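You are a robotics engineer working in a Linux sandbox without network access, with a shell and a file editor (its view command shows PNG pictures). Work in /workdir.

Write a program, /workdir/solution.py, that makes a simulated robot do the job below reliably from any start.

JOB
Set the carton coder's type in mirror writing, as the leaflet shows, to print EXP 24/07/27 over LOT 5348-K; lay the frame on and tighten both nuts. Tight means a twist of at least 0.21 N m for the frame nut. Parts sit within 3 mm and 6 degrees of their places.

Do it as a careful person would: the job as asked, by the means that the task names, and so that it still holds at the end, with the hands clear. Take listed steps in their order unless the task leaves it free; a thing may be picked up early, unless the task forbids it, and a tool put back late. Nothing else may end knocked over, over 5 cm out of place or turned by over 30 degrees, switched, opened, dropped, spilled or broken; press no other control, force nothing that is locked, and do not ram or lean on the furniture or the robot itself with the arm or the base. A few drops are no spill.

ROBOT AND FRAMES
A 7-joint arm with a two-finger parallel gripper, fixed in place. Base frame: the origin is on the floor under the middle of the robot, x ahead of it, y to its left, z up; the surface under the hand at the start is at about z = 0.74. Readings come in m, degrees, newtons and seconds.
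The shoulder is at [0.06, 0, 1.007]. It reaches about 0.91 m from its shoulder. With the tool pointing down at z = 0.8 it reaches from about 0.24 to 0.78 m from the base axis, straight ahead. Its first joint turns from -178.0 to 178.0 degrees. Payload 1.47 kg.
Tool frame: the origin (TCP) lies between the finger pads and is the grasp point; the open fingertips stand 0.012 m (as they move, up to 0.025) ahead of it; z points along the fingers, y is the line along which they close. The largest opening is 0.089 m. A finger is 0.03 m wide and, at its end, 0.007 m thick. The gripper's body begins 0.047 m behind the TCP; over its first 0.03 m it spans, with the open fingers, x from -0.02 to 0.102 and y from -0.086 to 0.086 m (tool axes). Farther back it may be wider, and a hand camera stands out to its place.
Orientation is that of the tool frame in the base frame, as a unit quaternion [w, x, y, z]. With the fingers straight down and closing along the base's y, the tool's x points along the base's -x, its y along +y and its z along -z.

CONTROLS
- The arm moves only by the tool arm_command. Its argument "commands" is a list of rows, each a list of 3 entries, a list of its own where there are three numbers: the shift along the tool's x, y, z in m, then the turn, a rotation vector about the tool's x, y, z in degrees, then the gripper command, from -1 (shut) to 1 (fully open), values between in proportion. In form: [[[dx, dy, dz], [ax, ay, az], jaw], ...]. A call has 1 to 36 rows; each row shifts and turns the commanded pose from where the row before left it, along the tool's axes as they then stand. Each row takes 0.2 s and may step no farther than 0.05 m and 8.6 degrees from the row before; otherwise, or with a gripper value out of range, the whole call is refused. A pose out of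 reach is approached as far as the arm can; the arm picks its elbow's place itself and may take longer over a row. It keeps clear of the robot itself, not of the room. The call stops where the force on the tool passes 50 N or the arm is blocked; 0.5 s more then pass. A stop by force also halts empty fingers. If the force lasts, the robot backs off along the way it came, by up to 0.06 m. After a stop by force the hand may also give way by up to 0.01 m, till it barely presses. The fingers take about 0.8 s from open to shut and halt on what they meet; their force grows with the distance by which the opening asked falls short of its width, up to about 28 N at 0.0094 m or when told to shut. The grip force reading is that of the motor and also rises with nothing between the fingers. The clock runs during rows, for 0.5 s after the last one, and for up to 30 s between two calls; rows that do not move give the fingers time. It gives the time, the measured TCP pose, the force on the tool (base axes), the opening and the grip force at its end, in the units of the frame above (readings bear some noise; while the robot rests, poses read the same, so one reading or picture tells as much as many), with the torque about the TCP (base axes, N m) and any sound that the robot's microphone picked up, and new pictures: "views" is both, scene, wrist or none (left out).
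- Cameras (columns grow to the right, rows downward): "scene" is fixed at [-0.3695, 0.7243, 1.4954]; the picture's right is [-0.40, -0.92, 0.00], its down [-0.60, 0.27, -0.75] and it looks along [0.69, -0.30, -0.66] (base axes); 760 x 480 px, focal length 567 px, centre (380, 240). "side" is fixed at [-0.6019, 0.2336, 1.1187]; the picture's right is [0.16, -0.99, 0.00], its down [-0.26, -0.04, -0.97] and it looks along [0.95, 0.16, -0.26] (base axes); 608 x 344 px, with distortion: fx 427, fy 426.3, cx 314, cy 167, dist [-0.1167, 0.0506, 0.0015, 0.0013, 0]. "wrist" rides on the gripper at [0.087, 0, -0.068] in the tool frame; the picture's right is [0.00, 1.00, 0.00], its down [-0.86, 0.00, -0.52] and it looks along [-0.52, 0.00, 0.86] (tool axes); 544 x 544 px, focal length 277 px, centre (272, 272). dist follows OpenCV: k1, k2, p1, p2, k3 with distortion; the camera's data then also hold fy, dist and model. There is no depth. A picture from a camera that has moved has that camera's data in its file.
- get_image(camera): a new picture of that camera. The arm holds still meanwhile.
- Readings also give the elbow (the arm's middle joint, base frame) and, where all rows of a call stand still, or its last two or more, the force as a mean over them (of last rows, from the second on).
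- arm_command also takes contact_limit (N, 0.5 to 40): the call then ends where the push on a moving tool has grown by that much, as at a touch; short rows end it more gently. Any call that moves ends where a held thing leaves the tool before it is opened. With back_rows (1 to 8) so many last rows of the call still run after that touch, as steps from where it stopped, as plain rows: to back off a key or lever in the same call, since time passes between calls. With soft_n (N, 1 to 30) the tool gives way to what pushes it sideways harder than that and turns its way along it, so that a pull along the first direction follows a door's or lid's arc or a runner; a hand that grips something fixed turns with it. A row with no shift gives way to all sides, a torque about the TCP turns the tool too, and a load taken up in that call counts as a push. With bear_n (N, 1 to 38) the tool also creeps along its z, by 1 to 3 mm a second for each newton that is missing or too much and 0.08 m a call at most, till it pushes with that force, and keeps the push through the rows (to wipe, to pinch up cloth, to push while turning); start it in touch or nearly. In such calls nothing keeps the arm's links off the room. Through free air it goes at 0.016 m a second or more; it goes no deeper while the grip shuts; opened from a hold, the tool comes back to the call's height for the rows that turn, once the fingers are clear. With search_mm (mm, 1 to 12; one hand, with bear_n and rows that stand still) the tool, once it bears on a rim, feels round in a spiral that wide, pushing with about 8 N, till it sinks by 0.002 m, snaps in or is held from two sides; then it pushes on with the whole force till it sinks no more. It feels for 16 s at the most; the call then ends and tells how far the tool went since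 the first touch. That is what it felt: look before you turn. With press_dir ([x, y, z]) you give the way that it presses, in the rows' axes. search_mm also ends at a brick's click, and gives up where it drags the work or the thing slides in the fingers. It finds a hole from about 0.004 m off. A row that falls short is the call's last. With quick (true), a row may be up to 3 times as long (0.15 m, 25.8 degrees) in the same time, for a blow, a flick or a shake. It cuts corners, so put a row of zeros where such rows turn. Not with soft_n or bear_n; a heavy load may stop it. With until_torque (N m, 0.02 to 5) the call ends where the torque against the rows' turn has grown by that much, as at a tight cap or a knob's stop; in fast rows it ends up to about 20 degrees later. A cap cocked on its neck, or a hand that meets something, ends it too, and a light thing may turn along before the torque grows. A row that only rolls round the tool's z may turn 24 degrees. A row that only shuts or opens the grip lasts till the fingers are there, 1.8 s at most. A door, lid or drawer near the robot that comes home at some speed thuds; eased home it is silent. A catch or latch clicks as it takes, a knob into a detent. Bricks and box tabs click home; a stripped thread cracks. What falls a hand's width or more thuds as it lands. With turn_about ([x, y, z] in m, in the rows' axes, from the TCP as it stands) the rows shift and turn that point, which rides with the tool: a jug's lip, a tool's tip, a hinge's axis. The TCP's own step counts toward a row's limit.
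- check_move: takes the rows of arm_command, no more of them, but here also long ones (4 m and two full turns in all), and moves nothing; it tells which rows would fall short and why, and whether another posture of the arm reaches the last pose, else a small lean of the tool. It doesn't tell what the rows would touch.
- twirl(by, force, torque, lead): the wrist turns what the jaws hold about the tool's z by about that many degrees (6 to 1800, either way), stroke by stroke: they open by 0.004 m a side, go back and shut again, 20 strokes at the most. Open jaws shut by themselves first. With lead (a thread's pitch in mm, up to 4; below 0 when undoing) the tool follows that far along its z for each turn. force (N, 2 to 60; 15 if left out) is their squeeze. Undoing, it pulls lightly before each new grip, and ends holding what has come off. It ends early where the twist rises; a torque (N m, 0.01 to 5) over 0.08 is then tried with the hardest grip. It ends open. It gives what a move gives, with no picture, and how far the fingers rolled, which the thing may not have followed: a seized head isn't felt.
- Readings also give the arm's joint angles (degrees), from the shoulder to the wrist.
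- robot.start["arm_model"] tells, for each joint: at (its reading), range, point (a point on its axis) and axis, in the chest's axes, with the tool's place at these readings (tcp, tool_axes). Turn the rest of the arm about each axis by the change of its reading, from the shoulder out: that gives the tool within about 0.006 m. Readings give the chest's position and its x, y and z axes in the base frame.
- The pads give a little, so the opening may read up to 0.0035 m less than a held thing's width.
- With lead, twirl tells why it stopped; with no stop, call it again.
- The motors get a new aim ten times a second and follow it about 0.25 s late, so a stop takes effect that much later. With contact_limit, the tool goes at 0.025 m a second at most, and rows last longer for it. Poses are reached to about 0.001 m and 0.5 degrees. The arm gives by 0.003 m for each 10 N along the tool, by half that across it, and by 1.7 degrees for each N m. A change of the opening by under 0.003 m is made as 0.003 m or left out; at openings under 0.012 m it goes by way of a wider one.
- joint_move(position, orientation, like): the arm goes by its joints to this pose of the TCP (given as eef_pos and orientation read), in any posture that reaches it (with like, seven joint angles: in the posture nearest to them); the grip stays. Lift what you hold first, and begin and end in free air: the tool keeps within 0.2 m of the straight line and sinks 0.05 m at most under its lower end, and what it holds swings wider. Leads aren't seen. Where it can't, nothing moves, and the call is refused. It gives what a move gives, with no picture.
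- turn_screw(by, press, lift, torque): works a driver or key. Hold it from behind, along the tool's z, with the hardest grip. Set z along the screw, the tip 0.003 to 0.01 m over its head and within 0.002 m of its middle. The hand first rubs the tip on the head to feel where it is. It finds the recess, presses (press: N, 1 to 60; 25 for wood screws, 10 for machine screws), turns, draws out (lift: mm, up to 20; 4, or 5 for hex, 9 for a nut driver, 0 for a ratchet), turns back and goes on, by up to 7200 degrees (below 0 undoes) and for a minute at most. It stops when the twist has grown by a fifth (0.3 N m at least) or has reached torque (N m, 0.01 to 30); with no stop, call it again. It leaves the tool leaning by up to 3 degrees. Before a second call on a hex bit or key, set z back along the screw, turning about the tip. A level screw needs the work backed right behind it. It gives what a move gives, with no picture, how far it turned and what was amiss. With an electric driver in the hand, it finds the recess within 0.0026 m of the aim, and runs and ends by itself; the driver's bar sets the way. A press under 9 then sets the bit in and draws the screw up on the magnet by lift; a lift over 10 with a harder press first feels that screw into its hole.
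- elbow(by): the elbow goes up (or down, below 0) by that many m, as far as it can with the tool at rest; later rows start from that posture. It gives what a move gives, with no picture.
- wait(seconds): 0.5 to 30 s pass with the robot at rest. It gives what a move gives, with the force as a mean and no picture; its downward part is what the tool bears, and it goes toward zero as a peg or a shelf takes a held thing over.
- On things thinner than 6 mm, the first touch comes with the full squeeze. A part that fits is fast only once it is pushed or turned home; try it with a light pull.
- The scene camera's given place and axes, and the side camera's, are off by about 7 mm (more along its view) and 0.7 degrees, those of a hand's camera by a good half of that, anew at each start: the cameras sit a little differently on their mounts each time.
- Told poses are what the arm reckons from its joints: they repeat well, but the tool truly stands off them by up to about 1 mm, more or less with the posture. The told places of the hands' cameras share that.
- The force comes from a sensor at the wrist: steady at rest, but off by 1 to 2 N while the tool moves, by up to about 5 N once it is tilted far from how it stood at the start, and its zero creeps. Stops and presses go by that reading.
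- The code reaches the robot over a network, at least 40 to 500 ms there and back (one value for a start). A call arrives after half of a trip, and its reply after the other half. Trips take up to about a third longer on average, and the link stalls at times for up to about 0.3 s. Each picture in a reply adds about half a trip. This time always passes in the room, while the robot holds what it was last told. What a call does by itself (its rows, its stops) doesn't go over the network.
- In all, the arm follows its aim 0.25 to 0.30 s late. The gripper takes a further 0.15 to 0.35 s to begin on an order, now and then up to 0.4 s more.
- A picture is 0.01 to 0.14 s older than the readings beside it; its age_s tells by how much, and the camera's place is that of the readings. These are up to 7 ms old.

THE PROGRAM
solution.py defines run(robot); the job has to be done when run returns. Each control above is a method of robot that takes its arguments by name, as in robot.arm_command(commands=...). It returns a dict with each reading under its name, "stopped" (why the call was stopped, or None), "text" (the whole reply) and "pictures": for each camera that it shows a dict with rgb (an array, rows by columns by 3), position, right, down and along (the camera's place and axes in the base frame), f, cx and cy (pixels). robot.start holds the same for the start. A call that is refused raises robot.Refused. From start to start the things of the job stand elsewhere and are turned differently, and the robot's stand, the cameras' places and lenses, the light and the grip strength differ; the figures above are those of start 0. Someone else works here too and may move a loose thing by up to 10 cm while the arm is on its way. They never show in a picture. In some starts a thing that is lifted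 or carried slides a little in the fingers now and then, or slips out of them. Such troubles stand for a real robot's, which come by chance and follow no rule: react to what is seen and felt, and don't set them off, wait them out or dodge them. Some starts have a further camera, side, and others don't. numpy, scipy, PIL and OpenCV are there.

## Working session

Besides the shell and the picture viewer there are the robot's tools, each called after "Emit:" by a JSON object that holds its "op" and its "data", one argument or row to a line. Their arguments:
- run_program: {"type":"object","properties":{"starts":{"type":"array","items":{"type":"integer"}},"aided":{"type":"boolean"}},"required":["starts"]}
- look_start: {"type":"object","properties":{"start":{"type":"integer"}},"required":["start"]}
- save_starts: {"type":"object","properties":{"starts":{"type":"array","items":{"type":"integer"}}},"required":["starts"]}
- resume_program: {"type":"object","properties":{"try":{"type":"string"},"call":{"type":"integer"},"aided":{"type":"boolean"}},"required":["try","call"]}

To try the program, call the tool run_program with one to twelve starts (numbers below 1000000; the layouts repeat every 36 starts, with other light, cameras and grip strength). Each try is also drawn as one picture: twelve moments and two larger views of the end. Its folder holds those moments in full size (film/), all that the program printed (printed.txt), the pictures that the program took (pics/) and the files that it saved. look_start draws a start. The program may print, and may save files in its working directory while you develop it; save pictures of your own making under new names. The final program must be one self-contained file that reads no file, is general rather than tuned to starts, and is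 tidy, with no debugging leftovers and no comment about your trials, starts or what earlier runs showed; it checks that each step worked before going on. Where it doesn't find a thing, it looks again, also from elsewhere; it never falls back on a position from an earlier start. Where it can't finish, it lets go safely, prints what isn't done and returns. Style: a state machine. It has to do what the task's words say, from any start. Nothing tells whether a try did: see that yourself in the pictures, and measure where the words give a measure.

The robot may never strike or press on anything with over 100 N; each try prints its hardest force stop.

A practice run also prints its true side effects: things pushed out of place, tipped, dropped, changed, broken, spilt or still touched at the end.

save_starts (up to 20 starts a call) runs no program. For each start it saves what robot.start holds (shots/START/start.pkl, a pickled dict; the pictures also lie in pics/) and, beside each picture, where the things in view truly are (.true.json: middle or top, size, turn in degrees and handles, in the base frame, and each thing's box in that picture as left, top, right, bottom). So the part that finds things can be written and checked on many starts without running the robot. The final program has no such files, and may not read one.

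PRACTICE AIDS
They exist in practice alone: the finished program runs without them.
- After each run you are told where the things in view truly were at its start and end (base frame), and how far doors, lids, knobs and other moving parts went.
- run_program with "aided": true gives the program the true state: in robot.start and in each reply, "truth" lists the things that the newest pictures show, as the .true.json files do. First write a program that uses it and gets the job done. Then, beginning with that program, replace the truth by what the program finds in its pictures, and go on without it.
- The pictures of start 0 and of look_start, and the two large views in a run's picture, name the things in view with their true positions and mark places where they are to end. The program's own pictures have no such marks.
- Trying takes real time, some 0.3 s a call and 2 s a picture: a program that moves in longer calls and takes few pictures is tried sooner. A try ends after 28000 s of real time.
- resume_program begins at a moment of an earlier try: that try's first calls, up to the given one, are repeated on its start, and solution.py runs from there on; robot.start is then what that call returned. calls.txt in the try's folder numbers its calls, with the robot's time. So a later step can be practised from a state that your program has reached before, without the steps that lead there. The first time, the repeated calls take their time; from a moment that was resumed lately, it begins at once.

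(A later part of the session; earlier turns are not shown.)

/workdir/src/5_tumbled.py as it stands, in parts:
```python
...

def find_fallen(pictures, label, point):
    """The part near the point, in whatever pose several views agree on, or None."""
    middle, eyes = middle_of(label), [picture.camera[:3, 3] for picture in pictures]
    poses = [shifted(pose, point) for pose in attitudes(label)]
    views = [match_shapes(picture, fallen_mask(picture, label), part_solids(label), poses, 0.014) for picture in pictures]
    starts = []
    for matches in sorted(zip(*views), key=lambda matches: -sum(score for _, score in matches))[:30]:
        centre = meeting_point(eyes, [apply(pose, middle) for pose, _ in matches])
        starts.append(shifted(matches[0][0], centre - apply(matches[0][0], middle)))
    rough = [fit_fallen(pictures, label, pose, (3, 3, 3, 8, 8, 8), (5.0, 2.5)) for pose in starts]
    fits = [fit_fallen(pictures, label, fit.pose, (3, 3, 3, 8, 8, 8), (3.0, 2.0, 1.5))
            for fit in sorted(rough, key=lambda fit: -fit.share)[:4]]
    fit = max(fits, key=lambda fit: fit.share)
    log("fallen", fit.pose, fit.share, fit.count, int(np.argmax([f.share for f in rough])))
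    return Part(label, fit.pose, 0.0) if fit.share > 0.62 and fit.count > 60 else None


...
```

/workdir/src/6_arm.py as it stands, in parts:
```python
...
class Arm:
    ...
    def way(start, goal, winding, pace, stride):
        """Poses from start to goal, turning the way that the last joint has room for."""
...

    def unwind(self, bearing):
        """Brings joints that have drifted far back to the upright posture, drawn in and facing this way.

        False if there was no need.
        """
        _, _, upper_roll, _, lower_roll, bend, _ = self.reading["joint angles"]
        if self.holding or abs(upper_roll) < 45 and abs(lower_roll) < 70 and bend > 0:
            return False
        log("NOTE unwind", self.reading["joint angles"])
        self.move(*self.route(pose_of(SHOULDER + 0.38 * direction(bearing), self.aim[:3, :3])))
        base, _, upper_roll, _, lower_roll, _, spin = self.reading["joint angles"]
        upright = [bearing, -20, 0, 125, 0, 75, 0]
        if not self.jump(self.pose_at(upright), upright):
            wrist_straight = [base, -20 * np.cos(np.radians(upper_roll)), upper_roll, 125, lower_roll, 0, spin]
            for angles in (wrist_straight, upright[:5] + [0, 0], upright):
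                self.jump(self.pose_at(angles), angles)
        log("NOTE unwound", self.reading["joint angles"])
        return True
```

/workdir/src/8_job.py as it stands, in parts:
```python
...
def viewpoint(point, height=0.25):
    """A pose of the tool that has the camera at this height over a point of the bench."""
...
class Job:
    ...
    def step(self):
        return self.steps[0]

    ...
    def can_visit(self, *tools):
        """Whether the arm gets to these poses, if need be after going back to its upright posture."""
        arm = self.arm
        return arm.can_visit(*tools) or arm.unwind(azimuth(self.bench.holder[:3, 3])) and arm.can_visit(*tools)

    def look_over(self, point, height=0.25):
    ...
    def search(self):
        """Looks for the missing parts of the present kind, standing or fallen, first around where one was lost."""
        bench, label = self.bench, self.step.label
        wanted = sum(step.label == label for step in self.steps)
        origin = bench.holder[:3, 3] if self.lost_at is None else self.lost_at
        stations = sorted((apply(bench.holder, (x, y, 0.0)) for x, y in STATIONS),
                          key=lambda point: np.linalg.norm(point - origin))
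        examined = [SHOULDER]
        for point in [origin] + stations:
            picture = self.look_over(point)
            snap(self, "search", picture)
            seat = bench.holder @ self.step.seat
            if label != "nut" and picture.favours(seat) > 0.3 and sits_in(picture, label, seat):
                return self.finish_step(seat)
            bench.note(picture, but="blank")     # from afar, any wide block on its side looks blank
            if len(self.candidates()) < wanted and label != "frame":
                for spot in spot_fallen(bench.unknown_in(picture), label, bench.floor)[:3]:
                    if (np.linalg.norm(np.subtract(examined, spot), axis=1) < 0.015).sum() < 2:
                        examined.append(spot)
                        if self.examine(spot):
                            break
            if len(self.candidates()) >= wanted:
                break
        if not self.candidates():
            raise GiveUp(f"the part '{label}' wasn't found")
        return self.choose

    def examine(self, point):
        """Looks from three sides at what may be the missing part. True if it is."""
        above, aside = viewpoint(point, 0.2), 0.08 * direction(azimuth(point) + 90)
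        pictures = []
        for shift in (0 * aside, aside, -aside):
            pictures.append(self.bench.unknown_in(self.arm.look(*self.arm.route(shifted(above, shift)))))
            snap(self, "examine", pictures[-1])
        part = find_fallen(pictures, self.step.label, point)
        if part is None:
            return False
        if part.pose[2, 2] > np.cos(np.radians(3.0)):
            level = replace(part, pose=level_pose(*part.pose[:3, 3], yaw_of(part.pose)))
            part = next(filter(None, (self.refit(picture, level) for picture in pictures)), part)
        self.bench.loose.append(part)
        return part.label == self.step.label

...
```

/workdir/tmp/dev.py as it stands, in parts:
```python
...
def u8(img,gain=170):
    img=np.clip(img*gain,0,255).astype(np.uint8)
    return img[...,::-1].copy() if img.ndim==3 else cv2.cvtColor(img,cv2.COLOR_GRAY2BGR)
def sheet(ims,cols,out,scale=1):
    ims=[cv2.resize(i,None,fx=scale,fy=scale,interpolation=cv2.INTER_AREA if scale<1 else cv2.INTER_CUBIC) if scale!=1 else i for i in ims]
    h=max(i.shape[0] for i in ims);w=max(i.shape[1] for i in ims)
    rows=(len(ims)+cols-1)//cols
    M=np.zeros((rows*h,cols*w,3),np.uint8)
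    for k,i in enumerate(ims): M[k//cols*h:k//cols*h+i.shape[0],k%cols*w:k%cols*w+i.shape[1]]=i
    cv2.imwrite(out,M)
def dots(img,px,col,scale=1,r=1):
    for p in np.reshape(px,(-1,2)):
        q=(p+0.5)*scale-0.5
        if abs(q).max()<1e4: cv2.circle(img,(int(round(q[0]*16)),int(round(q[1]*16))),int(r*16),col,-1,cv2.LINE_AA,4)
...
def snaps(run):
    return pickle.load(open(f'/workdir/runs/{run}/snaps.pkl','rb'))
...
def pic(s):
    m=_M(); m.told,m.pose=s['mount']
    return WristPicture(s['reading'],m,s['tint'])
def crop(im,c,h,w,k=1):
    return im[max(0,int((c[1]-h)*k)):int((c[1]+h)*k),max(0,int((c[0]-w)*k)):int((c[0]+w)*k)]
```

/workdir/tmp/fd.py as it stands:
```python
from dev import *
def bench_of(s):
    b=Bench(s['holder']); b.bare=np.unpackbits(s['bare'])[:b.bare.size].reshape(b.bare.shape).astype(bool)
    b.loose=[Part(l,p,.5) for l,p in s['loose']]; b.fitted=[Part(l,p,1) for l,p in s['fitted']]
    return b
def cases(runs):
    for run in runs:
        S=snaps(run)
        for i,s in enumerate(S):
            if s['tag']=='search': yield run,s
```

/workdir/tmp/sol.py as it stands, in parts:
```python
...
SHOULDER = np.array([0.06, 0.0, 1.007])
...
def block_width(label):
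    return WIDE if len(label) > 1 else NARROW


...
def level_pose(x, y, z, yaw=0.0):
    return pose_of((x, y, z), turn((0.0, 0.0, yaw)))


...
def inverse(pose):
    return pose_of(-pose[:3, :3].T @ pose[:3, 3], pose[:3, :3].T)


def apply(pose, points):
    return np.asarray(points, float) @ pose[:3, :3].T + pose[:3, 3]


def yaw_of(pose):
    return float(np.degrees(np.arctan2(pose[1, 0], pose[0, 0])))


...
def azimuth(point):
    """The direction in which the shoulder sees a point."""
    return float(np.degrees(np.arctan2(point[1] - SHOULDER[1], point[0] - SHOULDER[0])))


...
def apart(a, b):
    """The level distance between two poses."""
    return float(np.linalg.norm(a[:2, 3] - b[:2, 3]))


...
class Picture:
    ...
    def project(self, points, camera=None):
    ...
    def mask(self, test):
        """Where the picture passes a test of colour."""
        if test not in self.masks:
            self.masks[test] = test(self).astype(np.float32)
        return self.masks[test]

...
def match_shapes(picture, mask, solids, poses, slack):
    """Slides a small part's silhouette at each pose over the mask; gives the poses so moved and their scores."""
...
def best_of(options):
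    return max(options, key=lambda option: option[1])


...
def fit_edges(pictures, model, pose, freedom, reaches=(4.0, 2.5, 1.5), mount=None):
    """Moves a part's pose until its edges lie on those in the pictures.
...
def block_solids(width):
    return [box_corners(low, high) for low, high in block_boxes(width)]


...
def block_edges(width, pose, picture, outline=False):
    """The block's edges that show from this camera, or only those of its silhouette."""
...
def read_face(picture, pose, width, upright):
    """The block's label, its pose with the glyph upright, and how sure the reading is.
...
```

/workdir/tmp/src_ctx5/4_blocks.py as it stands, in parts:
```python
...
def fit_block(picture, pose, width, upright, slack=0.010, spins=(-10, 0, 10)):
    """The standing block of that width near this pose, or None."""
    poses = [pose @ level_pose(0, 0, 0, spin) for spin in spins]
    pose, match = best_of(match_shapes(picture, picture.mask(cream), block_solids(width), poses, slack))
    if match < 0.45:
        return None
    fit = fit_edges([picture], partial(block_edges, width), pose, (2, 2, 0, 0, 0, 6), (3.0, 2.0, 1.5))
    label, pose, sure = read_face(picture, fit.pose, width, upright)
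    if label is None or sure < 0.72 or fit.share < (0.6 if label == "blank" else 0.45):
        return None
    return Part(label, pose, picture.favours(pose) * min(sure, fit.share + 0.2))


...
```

Emit:
{"op": "run_program", "data": {
  "starts": [7,18,32,14]
}}

```text
start 7: the program ran to its end; ended at 696 s after 309 calls; force stops 0; side effects: none; picture: runs/026_start7/film.png
truly, at the start (base frame, m): expiry word type block middle [0.222, 0.311, 0.757], turned 128.0 degrees; figure two type block middle [0.545, 0.237, 0.761], turned -44.0 degrees; figure four type block middle [0.554, 0.32, 0.761], turned -44.0 degrees; slash type block middle [0.131, 0.551, 0.761], turned -43.0 degrees; figure nought type block middle [0.454, 0.142, 0.761], turned -44.0 degrees; figure seven type block middle [0.184, 0.682, 0.761], turned -43.0 degrees; slash type block middle [0.086, 0.503, 0.761], turned -43.0 degrees; figure two type block middle [0.176, 0.599, 0.761], turned -43.0 degrees; figure seven type block middle [0.59, 0.285, 0.761], turned -44.0 degrees; lot word type block middle [-0.056, 0.592, 0.757], turned -63.0 degrees; figure five type block middle [0.418, 0.176, 0.761], turned -44.0 degrees; figure three type block middle [0.463, 0.224, 0.761], turned -44.0 degrees; figure four type block middle [0.221, 0.648, 0.761], turned -43.0 degrees; figure eight type block middle [0.139, 0.633, 0.761], turned -43.0 degrees; dash type block middle [0.049, 0.537, 0.761], turned -43.0 degrees; letter k type block middle [0.509, 0.272, 0.761], turned -44.0 degrees
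truly, at the end (base frame, m): expiry word type block middle [0.38, 0.364, 0.769], turned -44.0 degrees; figure two type block middle [0.545, 0.237, 0.761], turned -44.0 degrees; figure four type block middle [0.555, 0.319, 0.761], turned -44.0 degrees; slash type block middle [0.13, 0.551, 0.761], turned -43.0 degrees; figure nought type block middle [0.454, 0.141, 0.761], turned -44.0 degrees; figure seven type block middle [0.184, 0.681, 0.761], turned -43.0 degrees; slash type block middle [0.085, 0.502, 0.761], turned -43.0 degrees; figure two type block middle [0.175, 0.599, 0.761], turned -43.0 degrees; figure seven type block middle [0.591, 0.285, 0.761], turned -44.0 degrees; lot word type block middle [-0.056, 0.592, 0.757], turned -63.0 degrees; figure five type block middle [0.418, 0.176, 0.761], turned -44.0 degrees; figure three type block middle [0.304, 0.356, 0.769], turned -45.0 degrees; figure four type block middle [0.22, 0.647, 0.761], turned -43.0 degrees; figure eight type block middle [0.139, 0.633, 0.761], turned -43.0 degrees; dash type block middle [0.263, 0.396, 0.769], turned 135.0 degrees; letter k type block middle [0.249, 0.409, 0.769], turned -45.0 degrees
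left 0 real 533

start 18: the program ran to its end; ended at 568 s after 252 calls; force stops 0; side effects: none; picture: runs/026_start18/film.png
truly, at the start (base frame, m): expiry word type block middle [0.301, 0.289, 0.757], turned -157.0 degrees; figure two type block middle [0.513, -0.205, 0.761], turned -71.0 degrees; figure four type block middle [0.559, -0.136, 0.761], turned -71.0 degrees; slash type block middle [0.473, 0.377, 0.761], turned -106.0 degrees; figure nought type block middle [0.389, -0.249, 0.761], turned -71.0 degrees; figure seven type block middle [0.614, 0.389, 0.761], turned -106.0 degrees; slash type block middle [0.41, 0.395, 0.761], turned -106.0 degrees; figure two type block middle [0.537, 0.359, 0.761], turned -106.0 degrees; figure seven type block middle [0.576, -0.183, 0.761], turned -71.0 degrees; lot word type block middle [0.308, 0.112, 0.757], turned 125.0 degrees; figure five type block middle [0.372, -0.202, 0.761], turned -71.0 degrees; figure three type block middle [0.435, -0.18, 0.761], turned -71.0 degrees; figure four type block middle [0.6, 0.341, 0.761], turned -106.0 degrees; figure eight type block middle [0.55, 0.407, 0.761], turned -106.0 degrees; dash type block middle [0.423, 0.443, 0.761], turned -106.0 degrees; letter k type block middle [0.497, -0.158, 0.761], turned -71.0 degrees
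truly, at the end (base frame, m): expiry word type block middle [0.427, 0.117, 0.771], turned 105.0 degrees; figure two type block middle [0.513, -0.205, 0.761], turned -71.0 degrees; figure four type block middle [0.559, -0.136, 0.761], turned -71.0 degrees; slash type block middle [0.473, 0.377, 0.761], turned -106.0 degrees; figure nought type block middle [0.389, -0.249, 0.761], turned -71.0 degrees; figure seven type block middle [0.614, 0.389, 0.761], turned -106.0 degrees; slash type block middle [0.41, 0.395, 0.761], turned -106.0 degrees; figure two type block middle [0.537, 0.359, 0.761], turned -106.0 degrees; figure seven type block middle [0.576, -0.183, 0.761], turned -71.0 degrees; lot word type block middle [0.291, 0.127, 0.757], turned 126.0 degrees; figure five type block middle [0.372, -0.202, 0.761], turned -71.0 degrees; figure three type block middle [0.416, 0.087, 0.769], turned -90.0 degrees; figure four type block middle [0.6, 0.341, 0.761], turned -106.0 degrees; figure eight type block middle [0.55, 0.407, 0.761], turned -106.0 degrees; dash type block middle [0.423, 0.443, 0.761], turned -106.0 degrees; letter k type block middle [0.416, 0.163, 0.769], turned -90.0 degrees
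Not finished: the part 'EXP' wasn't found. Not in place: EXP, -
left 2 real 463

start 32: the program ran to its end; ended at 714 s after 323 calls; force stops 0; side effects: none; picture: runs/026_start32/film.png
truly, at the start (base frame, m): expiry word type block middle [0.461, 0.225, 0.757], turned -127.0 degrees; figure two type block middle [0.719, 0.211, 0.761], turned -46.0 degrees; figure four type block middle [0.732, 0.293, 0.761], turned -46.0 degrees; slash type block middle [0.246, 0.546, 0.761], turned -44.0 degrees; figure nought type block middle [0.624, 0.119, 0.761], turned -46.0 degrees; figure seven type block middle [0.303, 0.675, 0.761], turned -44.0 degrees; slash type block middle [0.2, 0.499, 0.761], turned -44.0 degrees; figure two type block middle [0.292, 0.593, 0.761], turned -44.0 degrees; figure seven type block middle [0.767, 0.257, 0.761], turned -46.0 degrees; lot word type block middle [0.291, 0.304, 0.757], turned 170.0 degrees; figure five type block middle [0.59, 0.155, 0.761], turned -46.0 degrees; figure three type block middle [0.637, 0.201, 0.761], turned -46.0 degrees; figure four type block middle [0.339, 0.64, 0.761], turned -44.0 degrees; figure eight type block middle [0.257, 0.628, 0.761], turned -44.0 degrees; dash type block middle [0.164, 0.534, 0.761], turned -44.0 degrees; letter k type block middle [0.684, 0.247, 0.761], turned -46.0 degrees
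truly, at the end (base frame, m): expiry word type block middle [0.521, 0.364, 0.769], turned -45.0 degrees; figure two type block middle [0.721, 0.211, 0.761], turned -46.0 degrees; figure four type block middle [0.734, 0.293, 0.761], turned -46.0 degrees; slash type block middle [0.246, 0.546, 0.761], turned -44.0 degrees; figure nought type block middle [0.626, 0.119, 0.761], turned -46.0 degrees; figure seven type block middle [0.303, 0.675, 0.761], turned -44.0 degrees; slash type block middle [0.2, 0.499, 0.761], turned -44.0 degrees; figure two type block middle [0.292, 0.593, 0.761], turned -44.0 degrees; figure seven type block middle [0.769, 0.257, 0.761], turned -46.0 degrees; lot word type block middle [0.291, 0.304, 0.757], turned 170.0 degrees; figure five type block middle [0.592, 0.155, 0.761], turned -46.0 degrees; figure three type block middle [0.446, 0.355, 0.769], turned -45.0 degrees; figure four type block middle [0.339, 0.64, 0.761], turned -44.0 degrees; figure eight type block middle [0.257, 0.628, 0.761], turned -44.0 degrees; dash type block middle [0.126, 0.134, 0.056], turned 115.0 degrees; letter k type block middle [0.391, 0.41, 0.769], turned -45.0 degrees
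Not finished: the part '-' wasn't found. Not in place: -
left 1 real 593

start 14: the program ran to its end; ended at 1224 s after 462 calls; force stops 0; side effects: none; picture: runs/026_start14/film.png
truly, at the start (base frame, m): expiry word type block middle [0.308, 0.228, 0.757], turned -165.0 degrees; figure two type block middle [0.54, -0.162, 0.761], turned -97.0 degrees; figure four type block middle [0.611, -0.12, 0.761], turned -97.0 degrees; slash type block middle [0.418, 0.395, 0.761], turned -90.0 degrees; figure nought type block middle [0.409, -0.147, 0.761], turned -97.0 degrees; figure seven type block middle [0.55, 0.445, 0.761], turned -90.0 degrees; slash type block middle [0.352, 0.395, 0.761], turned -90.0 degrees; figure two type block middle [0.484, 0.395, 0.761], turned -90.0 degrees; figure seven type block middle [0.606, -0.17, 0.761], turned -97.0 degrees; lot word type block middle [0.483, 0.532, 0.757], turned 177.0 degrees; figure five type block middle [0.415, -0.097, 0.761], turned -97.0 degrees; figure three type block middle [0.48, -0.105, 0.761], turned -97.0 degrees; figure four type block middle [0.55, 0.395, 0.761], turned -90.0 degrees; figure eight type block middle [0.484, 0.445, 0.761], turned -90.0 degrees; dash type block middle [0.352, 0.445, 0.761], turned -90.0 degrees; letter k type block middle [0.546, -0.112, 0.761], turned -97.0 degrees
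truly, at the end (base frame, m): expiry word type block middle [0.476, 0.089, 0.769], turned -90.0 degrees; figure two type block middle [0.54, -0.162, 0.761], turned -97.0 degrees; figure four type block middle [0.611, -0.12, 0.761], turned -97.0 degrees; slash type block middle [0.418, 0.395, 0.761], turned -90.0 degrees; figure nought type block middle [0.409, -0.147, 0.761], turned -97.0 degrees; figure seven type block middle [0.55, 0.445, 0.761], turned -90.0 degrees; slash type block middle [0.354, 0.416, 0.752], turned 77.0 degrees; figure two type block middle [0.484, 0.395, 0.761], turned -90.0 degrees; figure seven type block middle [0.606, -0.17, 0.761], turned -97.0 degrees; lot word type block middle [0.483, 0.532, 0.757], turned 177.0 degrees; figure five type block middle [0.415, -0.097, 0.761], turned -97.0 degrees; figure three type block middle [0.415, 0.137, 0.769], turned -90.0 degrees; figure four type block middle [0.55, 0.395, 0.761], turned -90.0 degrees; figure eight type block middle [0.484, 0.445, 0.761], turned -90.0 degrees; dash type block middle [0.413, 0.047, 0.777], turned 8.0 degrees; letter k type block middle [0.416, 0.213, 0.769], turned -90.0 degrees
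Not finished: the part '-' couldn't be put in place. Not in place: -
left 1 real 1035
```

```bash
cd /workdir; python3 tmp/rec.py 026; grep -h -E "unw|refused" runs/026*/log.txt | cut -c1-120
```

```text
026_start14
  g(h180 l0 z8 o38 D)
  [35]DROP K L fit(t90 z28 s0.89) g(h0 l53 z0 o29 w18 f0.42) [56]put ? [57]unwind [59]unwound g(h0 l0 z8 o38 D) g(h180 l0 z8 o38 D) g(h180 l12 z7 o36 w18 f1.00) [89]put g(h180 l0 z8 o38 D)
  [98]DROP blank L fit(t97 z29 s0.82) g(h-90 l98 z-29 o45 w34 f0.97) [119]put L fit(t100 z8 s0.86) g(h90 l98 z-18 o45 w34 f1.00) [136]put L fit(t99 z9 s0.86) g(h90 l68 z-13 o45 w34 f1.00) [157]put L fit(t1 z52 s0.71) g(h180 l0 z14 o30 D) g(h180 l0 z8 o38 D)
  [186]DROP 3 L fit(t98 z29 s0.72) g(h-90 l75 z-15 o26 w15 f0.82) [204]put L fit(t1 z52 s0.73) g(h180 l0 z8 o38 D) L g(h180 l0 z14 o30 D) L fit(t0 z52 s0.77) g(h0 l0 z8 o38 D) g(h-33 l0 z12 o42 D)
  [247]DROP nut L g(h-84 l0 z12 o42 D) [262]nut g(h180 l0 z8 o38 D)
  [271]DROP EXP L fit(t99 z27 s0.70) g(h-90 l75 z-14 o45 w34 f0.52) [294]put L g(h180 l0 z8 o38 D) g(h180 l0 z8 o38 D)
  [319]DROP - L fit(t90 z7 s0.78) g(h0 l90 z-33 o37 w26 f0.81) [339]put L fit(t88 z8 s0.83) g(h0 l90 z-7 o29 w18 f0.89) [358]put L fit(t84 z9 s0.72) ? [364]unwind [366]unwound g(h0 l45 z1 o29 w18 f0.67) [381]put g(h180 l0 z8 o38 D) [403]put g(h180 l0 z8 o38 D) [422]put g(h180 l0 z8 o38 D) [442]put g(h180 l0 z8 o38 D) [461]put [461]GIVEUP
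026_start18
  g(h180 l0 z8 o38 D)
  [35]DROP K L g(h180 l0 z8 o38 D) g(h180 l0 z8 o38 D)
  [58]DROP blank L fit(t65 z7 s0.33) fit(t89 z8 s0.61) fit(t102 z8 s0.67) g(h90 l75 z0 o45 w34 f0.55) [85]put L fit(t0 z53 s0.63) g(h180 l0 z14 o30 D) g(h180 l0 z8 o38 D)
  [112]DROP 3 L fit(t110 z19 s0.62) fit(t83 z36 s0.25) fit(t144 z-24 s0.30) fit(t109 z20 s0.66) g(h0 l112 z-31 o37 w26 f0.83) [141]put L fit(t89 z8 s0.69) g(h0 l90 z-7 o29 w18 f0.89) [158]put L fit(t92 z6 s0.80) g(h180 l53 z0 o29 w18 f0.42) [177]put L fit(t67 z4 s0.38) fit(t2 z52 s0.64) g(h180 l0 z8 o38 D) g(h41 l0 z12 o42 D)
  [206]DROP nut L g(h47 l0 z12 o42 D) [228]nut g(h180 l0 z8 o38 D)
  [237]DROP EXP L fit(t100 z28 s0.52) fit(t99 z28 s0.59) [251]GIVEUP
026_start32
  g(h180 l0 z8 o38 D)
  [35]DROP K L fit(t89 z28 s0.92) g(h0 l90 z-7 o29 w18 f0.65) [53]put L fit(t90 z8 s0.38) fit(t90 z7 s0.84) g(h0 l53 z0 o29 w18 f0.42) [74]put L fit(t63 z-2 s0.39) fit(t0 z52 s0.87) g(h180 l0 z14 o30 D) g(h180 l0 z8 o38 D)
  [103]DROP blank L fit(t100 z8 s0.87) g(h90 l68 z-7 o45 w34 f1.00) [121]put L fit(t2 z52 s0.81) g(h0 l0 z8 o38 D) g(h180 l0 z8 o38 D)
  [147]DROP 3 L fit(t100 z9 s0.76) g(h-90 l98 z-28 o26 w15 f1.00) [156]miss L fit(t97 z9 s0.79) g(h-90 l98 z-28 o26 w15 f1.00) [178]put L fit(t99 z8 s0.84) g(h-90 l75 z-11 o26 w15 f1.00) [197]put L fit(t0 z52 s0.85) g(h180 l0 z8 o38 D) L fit(t1 z52 s0.89) g(h180 l0 z14 o30 D) L fit(t0 z52 s0.88) g(h0 l0 z8 o38 D) g(h21 l0 z12 o42 D)
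  [242]DROP nut L g(h82 l0 z12 o42 D) [258]nut g(h180 l0 z14 o29 w18 f1.00) [270]put g(h180 l0 z8 o38 D)
  [279]DROP EXP L g(h180 l0 z8 o38 D) g(h180 l0 z8 o38 D)
  [302]DROP - L fit(t77 z-6 s0.36) fit(t79 z-10 s0.39) fit(t46 z1 s0.46) fit(t141 z-14 s0.45) [322]GIVEUP
026_start7
  g(h180 l0 z8 o38 D)
  [35]DROP K L fit(t119 z18 s0.77) g(h-90 l120 z-28 o26 w15 f1.00) [54]put L fit(t98 z9 s0.80) g(h-90 l75 z-11 o26 w15 f1.00) [73]put L g(h180 l0 z8 o38 D) g(h180 l0 z14 o30 D) L fit(t1 z33 s0.87) g(h180 l0 z8 o38 D)
  [105]DROP blank L fit(t30 z29 s0.34) fit(t100 z8 s0.83) g(h90 l68 z-16 o45 w34 f0.57) [126]put L fit(t1 z52 s0.89) g(h180 l0 z14 o30 D) g(h180 l0 z8 o38 D)
  [153]DROP 3 L fit(t9 z33 s0.71) g(h-90 l38 z9 o26 w15 f0.92) [171]put ? [172]unwind [174]unwound g(h180 l0 z8 o38 D) g(h81 l0 z12 o42 D)
  [196]DROP nut L g(h71 l0 z12 o42 D) [212]nut g(h180 l0 z8 o38 D)
  [221]DROP EXP L g(h90 l0 z7 o52 w34 f1.00) [236]put g(h180 l0 z14 o30 D) g(h180 l0 z8 o38 D)
  [257]DROP - L fit(t90 z16 s0.92) g(h-112 l90 z-16 o43 w32 f0.76) [277]put L fit(t92 z7 s0.77) g(h180 l53 z0 o29 w18 f0.42) [294]put L g(h0 l0 z8 o38 D)
[57] NOTE unwind [-36.5, -25.1, 84.4, 153.9, 160.2, 25.3, -137.1]
[59] NOTE unwound [20.9, -20.1, 1.8, 125.0, 0.8, 75.1, -0.6]
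[364] NOTE unwind [-124.0, 54.0, 95.6, 129.3, 118.6, -68.6, -133.4]
[366] NOTE unwound [21.9, -20.0, 1.1, 125.0, 0.5, 75.0, -0.5]
[172] NOTE unwind [69.0, 2.8, 4.9, 141.9, -84.2, 18.2, 109.1]
[174] NOTE unwound [56.8, -20.0, 1.4, 124.9, 0.4, 75.2, -0.4]
```

```bash
cd /workdir; sed -n '/^\[381\]/,/^\[422\]/p' runs/026_start14/log.txt | cut -c1-170 | head -32; cd tmp; cat > t14.py <<'E'
from fd import *
ims=[]
for run in sys.argv[1].split(','):
  for s in snaps(run):
    if s['tag']=='missed':
        p=pic(s); pose=[q for l,q in s['loose'] if l==s['label']]; pose=min(pose,key=lambda q:apart(q,p.tool)); w=block_width(s['label'])
        if s['label'] in('nut','frame'): continue
        poses=[pose@level_pose(0,0,0,a) for a in(-10,0,10)]
        q,m=best_of(match_shapes(p,p.mask(cream),block_solids(w),poses,0.01))
        f=fit_edges([p],partial(block_edges,w),q,(2,2,0,0,0,6),(3.,2.,1.5)); r=read_face(p,f.pose,w,yaw_of(pose))
        print(run,s['call'],s['label'],'z %.1f match %.2f share %.2f'%(pose[2,3]*1e3,m,f.share),r[0],'%.2f'%r[2],((inverse(pose)@f.pose)[:3,3]*1e3).round(1))
        im=u8(p.rgb); dots(im,p.project(apply(f.pose,block_edges(w,f.pose,p).points)),(0,0,255))
        c=p.project(pose[:3,3]); ims+=[crop(im,c,80,80),crop(u8(p.mask(cream)*p.clear),c,80,80)]
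sheet(ims,8,'v1.png')
E
python3 t14.py 026_start14,026_start32,026_start7
```

```text
[381] place <413.1 46.2 792.0|0.00 0.00 142.46> grip(h-0 l45 z2 o29 relay w18 f0.67) [12.5, -17.0, 14.6, 164.3, -76.8, 36.9, -48.6]
[381] == approach - clock 929 real 695
[383] approach -<413.1 46.2 792.0|0.00 0.00 142.46> t0.00 -<413.0 47.0 792.0|0.00 0.00 142.28> t0.56 grip(h180 l0 z8 o38 D) None [5.8, -9.9, 0.9, 149.0, 0.3, 40.8, 44.1]
[383] == take - clock 936 real 699
[386] shut 0.0179 0.0180 <0.7 -0.1 0.0|0.04 0.11 -0.27>
[388] == deliver - clock 944 real 705
[389] held 0.7484 <0.0 0.0 0.3|0.00 0.00 0.00>
[389] holder 0.8780 216 <0.5 0.2 -0.3|0.01 -0.00 0.03>
[390] lowered 0.0152 True [  1.1  -0.  -16.8]
[391]   + arm_command the tool went since the first touch: [-0.0008, 0.0007, -0.0006]
[391] felt 0.0146 <-0.1 -0.4 -14.6|-0.36 -0.11 2.04>
[392] held 0.8012 <0.0 0.0 0.4|0.00 0.00 0.00>
[392] holder 0.8650 205 <-0.0 0.3 -0.2|0.01 -0.00 0.01>
[393] lowered 0.0153 True [ -0.9   0.1 -16.7]
[394]   + arm_command the tool went since the first touch: [0.0, -0.0021, -0.0001]
[394] felt 0.0150 <-1.0 0.9 -15.1|0.13 0.38 0.89>
[394] == stand_aside - clock 992 real 772
[401] lowered -0.0001 True [  0.2   0.1 -32.1]
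[403] place <413.1 46.2 792.0|-0.00 -0.00 -172.81> grip(h-180 l0 z8 o38 D) [6.5, -9.7, 1.0, 148.7, 0.2, 40.7, -0.7]
[403] == approach - clock 1010 real 788
[405] approach -<413.1 46.2 792.0|-0.00 -0.00 -172.81> t0.56 -<412.7 46.2 792.0|-0.00 -0.00 -172.85> t0.56 grip(h180 l0 z8 o38 D) None [6.4, -9.6, 1.1, 148.7, 0.2, 40.7, 
[405] == take - clock 1012 real 790
[408] shut 0.0179 0.0180 <-0.8 -0.1 0.1|-0.11 -0.01 0.16>
[410] == deliver - clock 1020 real 795
[411] held 0.7311 <0.0 -0.0 0.3|0.00 0.00 0.00>
[411] holder 0.8468 210 <-0.4 0.6 -0.1|0.00 -0.01 0.03>
[412] lowered 0.0151 True [  0.4  -0.4 -16.9]
[413]   + arm_command the tool went since the first touch: [-0.002, 0.002, -0.0006]
[413] felt 0.0145 <2.0 -2.0 -14.5|-0.29 0.58 0.64>
[414] held 0.6973 <0.0 -0.0 0.3|0.00 0.00 0.00>
[414] holder 0.8340 206 <-0.4 -0.6 -0.3|0.00 -0.00 0.10>
[415] lowered 0.0155 True [ -1.3  -0.4 -16.5]
026_start14 211 3 z 791.5 match 0.48 share 0.28 4 0.37 [7.2 6.9 0. ]
026_start14 216 3 z 792.0 match 0.48 share 0.34 4 0.65 [8.3 8.2 0. ]
026_start32 204 3 z 791.8 match 0.63 share 0.45 4 0.34 [ 6.7 -2.4  0. ]
026_start32 212 3 z 791.8 match 0.59 share 0.43 3 0.45 [ 8.2 -2.4  0. ]
026_start7 91 blank z 772.0 match 0.00 share 0.00 blank 0.85 [12.2  0.1  0. ]
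```

View /workdir/tmp/v1.png

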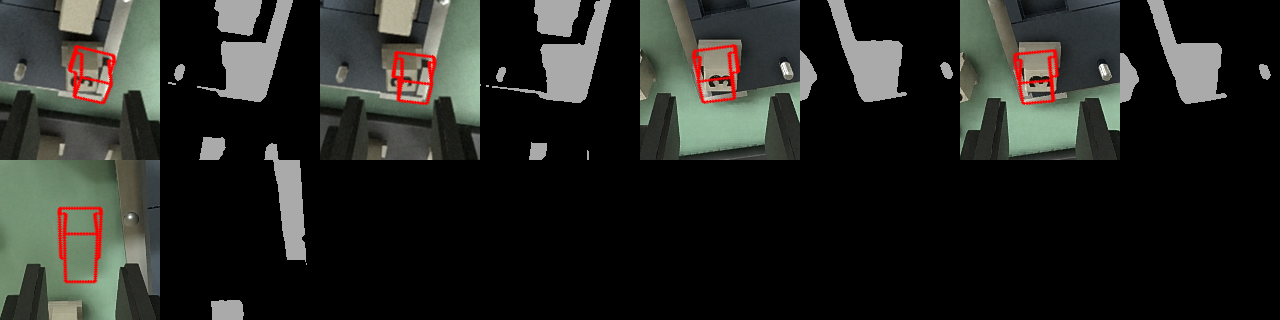

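```bash
cd /workdir/tmp; python3 - <<'E'
from fd import *
S=snaps('026_start14'); ims=[]
for s in S:
    if (s['tag'],s['call']) in (('hover',389),) or s['tag']=='search' and s['call'] in (320,321) or s['tag']=='after' and 310<s['call']<320: ims.append(u8(pic(s).rgb)); print(s['tag'],s['call'])
sheet(ims,3,'v1.png',0.8)
E
sed -n '/^\[319\]/,/^\[340\]/p' ../runs/026_start14/log.txt | grep -v -E "collar|spot" | cut -c1-170
```

```text
hover 389
[319] NOTE drop - <392.5 293.3 850.0|-127.34 -127.12 0.23>
[319] LOST <392.5 293.3 850.0|-127.34 -127.12 0.23>
[319] == search - clock 750 real 555
[322] sits -0.1425 -
[325] fallen <326.4 348.8 747.3|-9.99 89.32 8.71> 0.7804 334 4
[325] == choose - clock 772 real 574
[325] == approach - clock 772 real 574
[327] refit 0.7881 93
[327] approach -<326.4 348.8 747.3|-9.99 89.32 8.71> t0.00 -<326.5 348.6 747.4|-9.59 89.12 8.87> t0.00 grip(h0 l90 z-33 o37 relay w26 f0.81) <385.9 -287.3 747.6|116.16 20
[327] == take - clock 782 real 581
[330] shut 0.0260 0.0260 <-0.1 -0.3 -0.1|0.14 -0.18 0.07>
[332] == stand_aside - clock 791 real 585
[337] lowered 0.0000 True [  0.1   0.3 -32.2]
[339] place <385.9 -287.3 747.6|116.16 20.92 -116.16> grip(h0 l90 z-33 o37 relay w26 f0.81) [-74.2, 48.6, 58.3, 97.2, 133.7, -61.8, -21.5]
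[339] LOST <385.9 -287.3 747.6|116.16 20.92 -116.16>
[339] == search - clock 810 real 599
[344] fallen <386.1 -287.9 748.1|17.65 -86.83 15.28> 0.8342 337 17
[344] == choose - clock 824 real 614
[344] == approach - clock 824 real 614
[347] refit 0.8614 87
[347] approach -<386.1 -287.9 748.1|17.65 -86.83 15.28> t0.00 -<386.3 -287.9 748.1|17.28 -86.55 15.50> t0.00 grip(h0 l90 z-7 o29 relay w18 f0.89) <329.3 -258.6 747.6|-34.
[347] == take - clock 841 real 623
[350] shut 0.0179 0.0180 <1.0 0.5 0.3|0.17 -0.27 -0.32>
[352] == stand_aside - clock 849 real 628
[356] lowered -0.0000 True [ -0.2  -0.2 -32. ]
[358] place <329.3 -258.6 747.6|-34.28 -85.18 -34.28> grip(h0 l90 z-8 o29 relay w18 f0.89) [-100.1, 63.0, 85.5, 120.1, 112.6, -73.1, -121.0]
[358] LOST <329.3 -258.6 747.6|-34.28 -85.18 -34.28>
[358] == search - clock 869 real 644
[363] fallen <329.1 -258.5 749.3|-32.01 -79.57 -35.67> 0.7188 271 7
[363] == choose - clock 880 real 660
[363] == approach - clock 880 real 660
[364]   ? check would fall short: row 3, 4, 5, 6, 7, 8, 9, 10, 11, 12, 13, 14 (row 3: the arm would meet the robot's body; short by 0.015 m and 6.0 degrees; another postu
[364] NOTE unwind [-124.0, 54.0, 95.6, 129.3, 118.6, -68.6, -133.4]
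[366] NOTE unwound [21.9, -20.0, 1.1, 125.0, 0.5, 75.0, -0.5]
[368] refit 0.9222 83
[368] approach -<329.1 -258.5 749.3|-32.01 -79.57 -35.67> t0.00 -<329.1 -258.5 749.4|-32.26 -80.67 -35.48> t0.00 grip(h0 l45 z1 o29 relay w18 f0.67) <413.1 46.2 792.0|0.0
[368] == take - clock 902 real 673
[371] shut 0.0179 0.0180 <-0.1 -0.1 -0.7|0.04 -0.27 0.07>
[373] == stand_aside - clock 910 real 678
[379] lowered 0.0013 True [  0.1  -0.4 -30.7]
[381] place <413.1 46.2 792.0|0.00 0.00 142.46> grip(h-0 l45 z2 o29 relay w18 f0.67) [12.5, -17.0, 14.6, 164.3, -76.8, 36.9, -48.6]
[381] == approach - clock 929 real 695
[383] approach -<413.1 46.2 792.0|0.00 0.00 142.46> t0.00 -<413.0 47.0 792.0|0.00 0.00 142.28> t0.56 grip(h180 l0 z8 o38 D) None [5.8, -9.9, 0.9, 149.0, 0.3, 40.8, 44.1]
[383] == take - clock 936 real 699
[386] shut 0.0179 0.0180 <0.7 -0.1 0.0|0.04 0.11 -0.27>
[388] == deliver - clock 944 real 705
[389] held 0.7484 <0.0 0.0 0.3|0.00 0.00 0.00>
[389] holder 0.8780 216 <0.5 0.2 -0.3|0.01 -0.00 0.03>
[390] lowered 0.0152 True [  1.1  -0.  -16.8]
[391]   + arm_command the tool went since the first touch: [-0.0008, 0.0007, -0.0006]
[391] felt 0.0146 <-0.1 -0.4 -14.6|-0.36 -0.11 2.04>
[392] held 0.8012 <0.0 0.0 0.4|0.00 0.00 0.00>
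[392] holder 0.8650 205 <-0.0 0.3 -0.2|0.01 -0.00 0.01>
[393] lowered 0.0153 True [ -0.9   0.1 -16.7]
[394]   + arm_command the tool went since the first touch: [0.0, -0.0021, -0.0001]
[394] felt 0.0150 <-1.0 0.9 -15.1|0.13 0.38 0.89>
[394] == stand_aside - clock 992 real 772
[401] lowered -0.0001 True [  0.2   0.1 -32.1]
[403] place <413.1 46.2 792.0|-0.00 -0.00 -172.81> grip(h-180 l0 z8 o38 D) [6.5, -9.7, 1.0, 148.7, 0.2, 40.7, -0.7]
[403] == approach - clock 1010 real 788
[405] approach -<413.1 46.2 792.0|-0.00 -0.00 -172.81> t0.56 -<412.7 46.2 792.0|-0.00 -0.00 -172.85> t0.56 grip(h180 l0 z8 o38 D) None [6.4, -9.6, 1.1, 148.7, 0.2, 40.7, 
[405] == take - clock 1012 real 790
[408] shut 0.0179 0.0180 <-0.8 -0.1 0.1|-0.11 -0.01 0.16>
[410] == deliver - clock 1020 real 795
[411] held 0.7311 <0.0 -0.0 0.3|0.00 0.00 0.00>
[411] holder 0.8468 210 <-0.4 0.6 -0.1|0.00 -0.01 0.03>
[412] lowered 0.0151 True [  0.4  -0.4 -16.9]
[413]   + arm_command the tool went since the first touch: [-0.002, 0.002, -0.0006]
[413] felt 0.0145 <2.0 -2.0 -14.5|-0.29 0.58 0.64>
[414] held 0.6973 <0.0 -0.0 0.3|0.00 0.00 0.00>
[414] holder 0.8340 206 <-0.4 -0.6 -0.3|0.00 -0.00 0.10>
[415] lowered 0.0155 True [ -1.3  -0.4 -16.5]
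[416]   + arm_command the tool went since the first touch: [-0.0005, 0.0013, -0.0004]
[416] felt 0.0147 <2.7 -0.7 -14.7|-0.53 0.01 -0.92>
[416] == stand_aside - clock 1067 real 860
[420] lowered 0.0000 True [ -0.2  -0.2 -32. ]
[422] place <413.1 46.2 792.0|-0.00 -0.00 -172.38> grip(h180 l0 z8 o38 D) [4.8, -9.7, 2.7, 148.6, 0.8, 41.2, -0.5]
[422] == approach - clock 1080 real 874
[424] approach -<413.1 46.2 792.0|-0.00 -0.00 -172.38> t0.56 -<413.0 46.5 792.0|-0.00 -0.00 -173.27> t0.57 grip(h180 l0 z8 o38 D) None [4.8, -9.7, 2.7, 148.6, 0.8, 41.2, 
[424] == take - clock 1082 real 875
[427] shut 0.0179 0.0180 <-0.8 -0.3 0.1|0.12 -0.11 -0.03>
[429] == deliver - clock 1091 real 882
[430] held 0.7553 <0.0 -0.0 -0.0|0.00 0.00 0.00>
[430] holder 0.8669 215 <-0.4 -0.6 -0.2|0.00 -0.01 0.07>
[431] lowered 0.0153 True [ -0.9  -0.4 -16.7]
[432]   + arm_command the tool went since the first touch: [0.0011, 0.0003, -0.0005]
[432] felt 0.0143 <1.4 1.4 -14.3|0.45 0.68 1.51>
[433] held 0.7883 <0.0 0.0 -0.0|0.00 0.00 0.00>
[433] holder 0.9050 219 <-0.3 -0.2 -0.1|0.00 -0.01 0.03>
[434] lowered 0.0165 True [  1.6   0.7 -15.5]
[435]   + arm_command the tool went since the first touch: [-0.001, 0.0005, -0.0007]
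[435] felt 0.0144 <-0.1 -0.6 -14.4|-0.93 -0.37 1.63>
[435] == stand_aside - clock 1138 real 948
[440] lowered 0.0001 True [  0.4   0.3 -31.9]
[442] place <413.1 46.2 792.0|-0.00 -0.00 -172.57> grip(h-180 l0 z8 o38 D) [3.8, -9.4, 3.5, 148.3, 1.4, 41.4, -1.5]
[442] == approach - clock 1152 real 961
[444] approach -<413.1 46.2 792.0|-0.00 -0.00 -172.57> t0.57 -<413.0 45.9 792.0|-0.00 -0.00 -173.38> t0.56 grip(h180 l0 z8 o38 D) None [3.8, -9.4, 3.5, 148.3, 1.4, 41.4, 
[444] == take - clock 1154 real 963
[447] shut 0.0179 0.0180 <-0.3 -0.3 0.3|0.37 -0.44 -0.04>
[449] == deliver - clock 1162 real 969
[450] held 0.8025 <0.0 0.0 -0.2|0.00 0.00 0.00>
[450] holder 0.8566 215 <-0.2 0.2 -0.2|0.00 -0.00 -0.06>
[451] lowered 0.0155 True [  0.3  -0.1 -16.5]
[452]   + arm_command the tool went since the first touch: [-0.0012, 0.0006, -0.0006]
[452] felt 0.0147 <0.4 -1.4 -14.7|-0.69 0.12 0.90>
[453] held 0.8317 <0.0 0.0 -0.3|0.00 0.00 0.00>
[453] holder 0.8802 213 <-0.3 -0.3 -0.2|0.00 -0.00 0.08>
[454] lowered 0.0156 True [  0.2  -0.1 -16.4]
[455]   + arm_command the tool went since the first touch: [-0.001, 0.0005, -0.0005]
[455] felt 0.0148 <0.2 -0.9 -14.8|-0.44 0.21 2.49>
[455] == stand_aside - clock 1209 real 1023
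[459] lowered 0.0002 True [ -0.5  -0.  -31.8]
[461] place <413.1 46.2 792.0|-0.00 -0.00 -172.58> grip(h-180 l1 z8 o38 D) [3.4, -9.3, 3.9, 148.1, 1.7, 41.8, -1.8]
[461] == approach - clock 1223 real 1034
[461] GIVEUP the part '-' couldn't be put in place
```

View /workdir/tmp/v1.png

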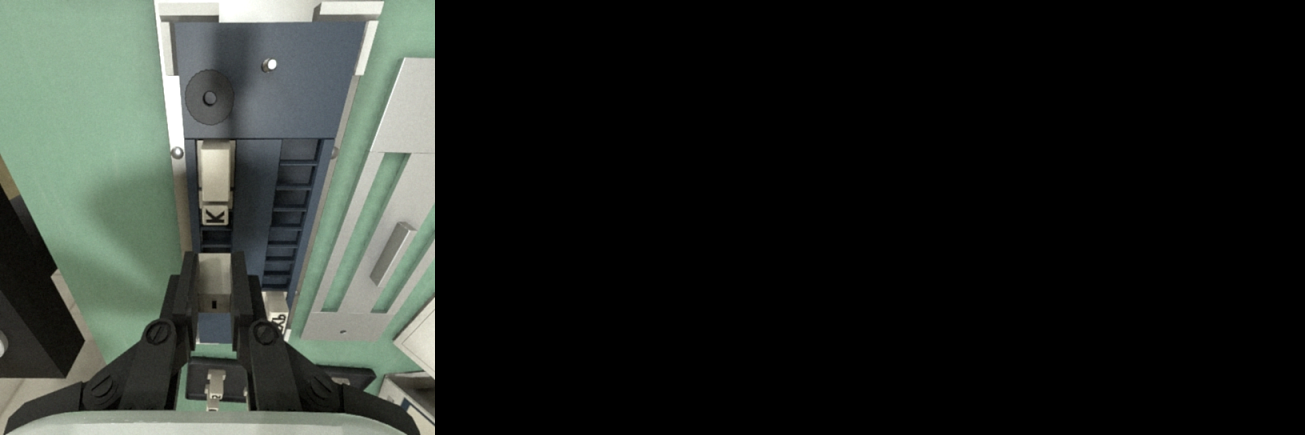

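```bash
cd /workdir; python3 - <<'E'
p='src/4_blocks.py'; s=open(p).read()
s=s.replace('''    pose, match = best_of(match_shapes(picture, picture.mask(cream), block_solids(width), poses, slack))
    if match < 0.45:
        return None
    fit = fit_edges([picture], partial(block_edges, width), pose, (2, 2, 0, 0, 0, 6), (3.0, 2.0, 1.5))
''','''    matched, match = best_of(match_shapes(picture, picture.mask(cream), block_solids(width), poses, slack))
    if match < 0.35:
        return None
    starts = [matched] + [pose] * (apart(matched, pose) > 0.0035)
    fit = max((fit_edges([picture], partial(block_edges, width), start, (2, 2, 0, 0, 0, 6), (3.0, 2.0, 1.5))
               for start in starts), key=lambda fit: fit.share)
''')
open(p,'w').write(s)
p='src/5_tumbled.py'; s=open(p).read()
s=s.replace('''def find_fallen(pictures, label, point):
    """The part near the point, in whatever pose several views agree on, or None."""''','''def find_fallen(pictures, label, point, least_share):
    """The part near the point, in whatever pose several views agree on, or None."""''').replace("fit.share > 0.62 and","fit.share > least_share and")
open(p,'w').write(s)
p='src/8_job.py'; s=open(p).read()
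s=s.replace('''                    if (np.linalg.norm(np.subtract(examined, spot), axis=1) < 0.015).sum() < 2:
                        examined.append(spot)
                        if self.examine(spot):
                            break
''','''                    before = sum(np.linalg.norm(spot - other) < 0.015 for other in examined)
                    examined.append(spot)
                    if before < 3 and self.examine(spot, before):
                        break
''').replace("examined = [SHOULDER]","examined = []")
s=s.replace('''    def examine(self, point):
        """Looks from three sides at what may be the missing part. True if it is."""
        above, aside = viewpoint(point, 0.2), 0.08''','''    def examine(self, point, before):
        """Looks from three sides at what may be the missing part, closer for each look before. True if it is."""
        above, aside = viewpoint(point, 0.2 - 0.015 * before), 0.08''')
s=s.replace("find_fallen(pictures, self.step.label, point)","find_fallen(pictures, self.step.label, point, 0.62 - 0.06 * before)")
s=s.replace('''        """Whether the arm gets to these poses, if need be after going back to its upright posture."""
        arm = self.arm
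        return arm.can_visit(*tools) or arm.unwind(azimuth(self.bench.holder[:3, 3])) and arm.can_visit(*tools)
''','''        """Whether the arm gets to these poses; it first goes back to its upright posture where that helps."""
        arm, bearing = self.arm, azimuth(self.bench.holder[:3, 3])
        arm.unwind(bearing, 110.0)
        return arm.can_visit(*tools) or arm.unwind(bearing, 45.0) and arm.can_visit(*tools)
''')
open(p,'w').write(s)
p='src/6_arm.py'; s=open(p).read()
s=s.replace('''    def unwind(self, bearing):
        """Brings joints that have drifted far back to the upright posture, drawn in and facing this way.

        False if there was no need.
        """''','''    def unwind(self, bearing, allowed):
        """If the arm's links have rolled by more than is allowed, draws it in upright, facing this way. True if so."""''')
s=s.replace("if self.holding or abs(upper_roll) < 45 and abs(lower_roll) < 70 and bend > 0:","if self.holding or max(abs(upper_roll), abs(lower_roll)) < allowed and bend > 0:")
open(p,'w').write(s)
E
./build.sh dev ""; cd tmp; cat > t15.py <<'E'
from fd import *
for run in ('026_start14','026_start32','026_start7'):
  for s in snaps(run):
    if s['tag']=='missed':
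        p=pic(s); pose=[q for l,q in s['loose'] if l==s['label']]; pose=min(pose,key=lambda q:apart(q,p.tool))
        r=fit_block(p,pose,block_width(s['label']),yaw_of(pose)); print(run,s['call'],r and (r.label,round(r.trust,2),round(apart(r.pose,pose)*1e3,1)))
E
python3 t15.py; cat t2.py | head -40
```

```text
2162 solution.py
026_start14 211 ('3', 0.57, 0.6)
026_start14 216 ('3', 0.56, 0.4)
026_start32 204 ('3', 0.57, 0.3)
026_start32 212 ('3', 0.57, 0.2)
026_start7 91 None
from dev import *
from cal import calibrate
from glyphs import truth
for s in [int(a) for a in sys.argv[1:]]:
    L=load(s); m,H,_=calibrate(L,False); bench=H[2,3]-HOLDER_HEIGHT
    def floor(p,pt):
        q=apply(inverse(H),pt)
        if abs(q[0])<HOLDER_HALF[0] and abs(q[1])<HOLDER_HALF[1]: return H[2,3]
        ring=Edges.circle(np.array([pt[0],pt[1],bench]),0.026).points
        return bench if p.sample(p.mask(green),p.project(ring)[None]).mean()>0.35 else bench+TRAY_FLOOR
    T=truth(L[0][1]); d=dict(T)
    T.append(('A',d['3']@level_pose(0.05,0,0))); T.append(('6',d['-']@level_pose(0,0.066,0)))
    seen=[0]*len(T); other=[]; t=time.time(); bad=[]
    for k,(tag,r) in enumerate(L[1:]):
        p=WristPicture(r,m)
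        for b in find_blocks(p,floor,yaw_of(H)):
            i=int(np.argmin([apart(b.pose,B) for _,B in T]))
            if apart(b.pose,T[i][1])>0.012: other.append((b,k)); continue
            dy=wrap(yaw_of(b.pose)-yaw_of(T[i][1]))
            if b.label!=T[i][0] or abs(dy)>5 or apart(b.pose,T[i][1])>0.003 or abs(b.pose[2,3]-bench-T[i][1][2,3]+.741)>.002: bad.append('%d %s/%s dy%.0f d%.1f z%.0f t%.2f'%(k,T[i][0],b.label,dy,apart(b.pose,T[i][1])*1e3,(b.pose[2,3]-bench)*1e3,b.trust))
            elif tag!='hover': seen[i]+=1
        other+=[(n,k) for n in find_nuts(p,floor)]
        f=find_frame(p,bench)
        if f: other.append((f,k))
    print('==',s,'t %.0f'%(time.time()-t),' '.join('%s:%d'%(l,n) for (l,_),n in zip(T,seen))); print('  bad',bad)
    G=[]
    for b,k in other:
        for g in G:
            if g[0][0].label==b.label and apart(g[0][0].pose,b.pose)<0.015: g.append((b,k)); break
        else: G.append([(b,k)])
    for g in G:
        P=np.array([apply(inverse(H),b.pose[:3,3])*1e3 for b,k in g])
        print('  ',g[0][0].label,len(g),np.round(np.median(P,0)),'sd',np.round(P.std(0),1),'r %.2f'%radius(g[0][0].pose[:3,3]),'trust %.2f'%max(b.trust for b,k in g),[k for b,k in g], np.round([wrap(2*(yaw_of(b.pose)-yaw_of(H)))/2 for b,k in g],1) if g[0][0].label!='nut' else '')
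```

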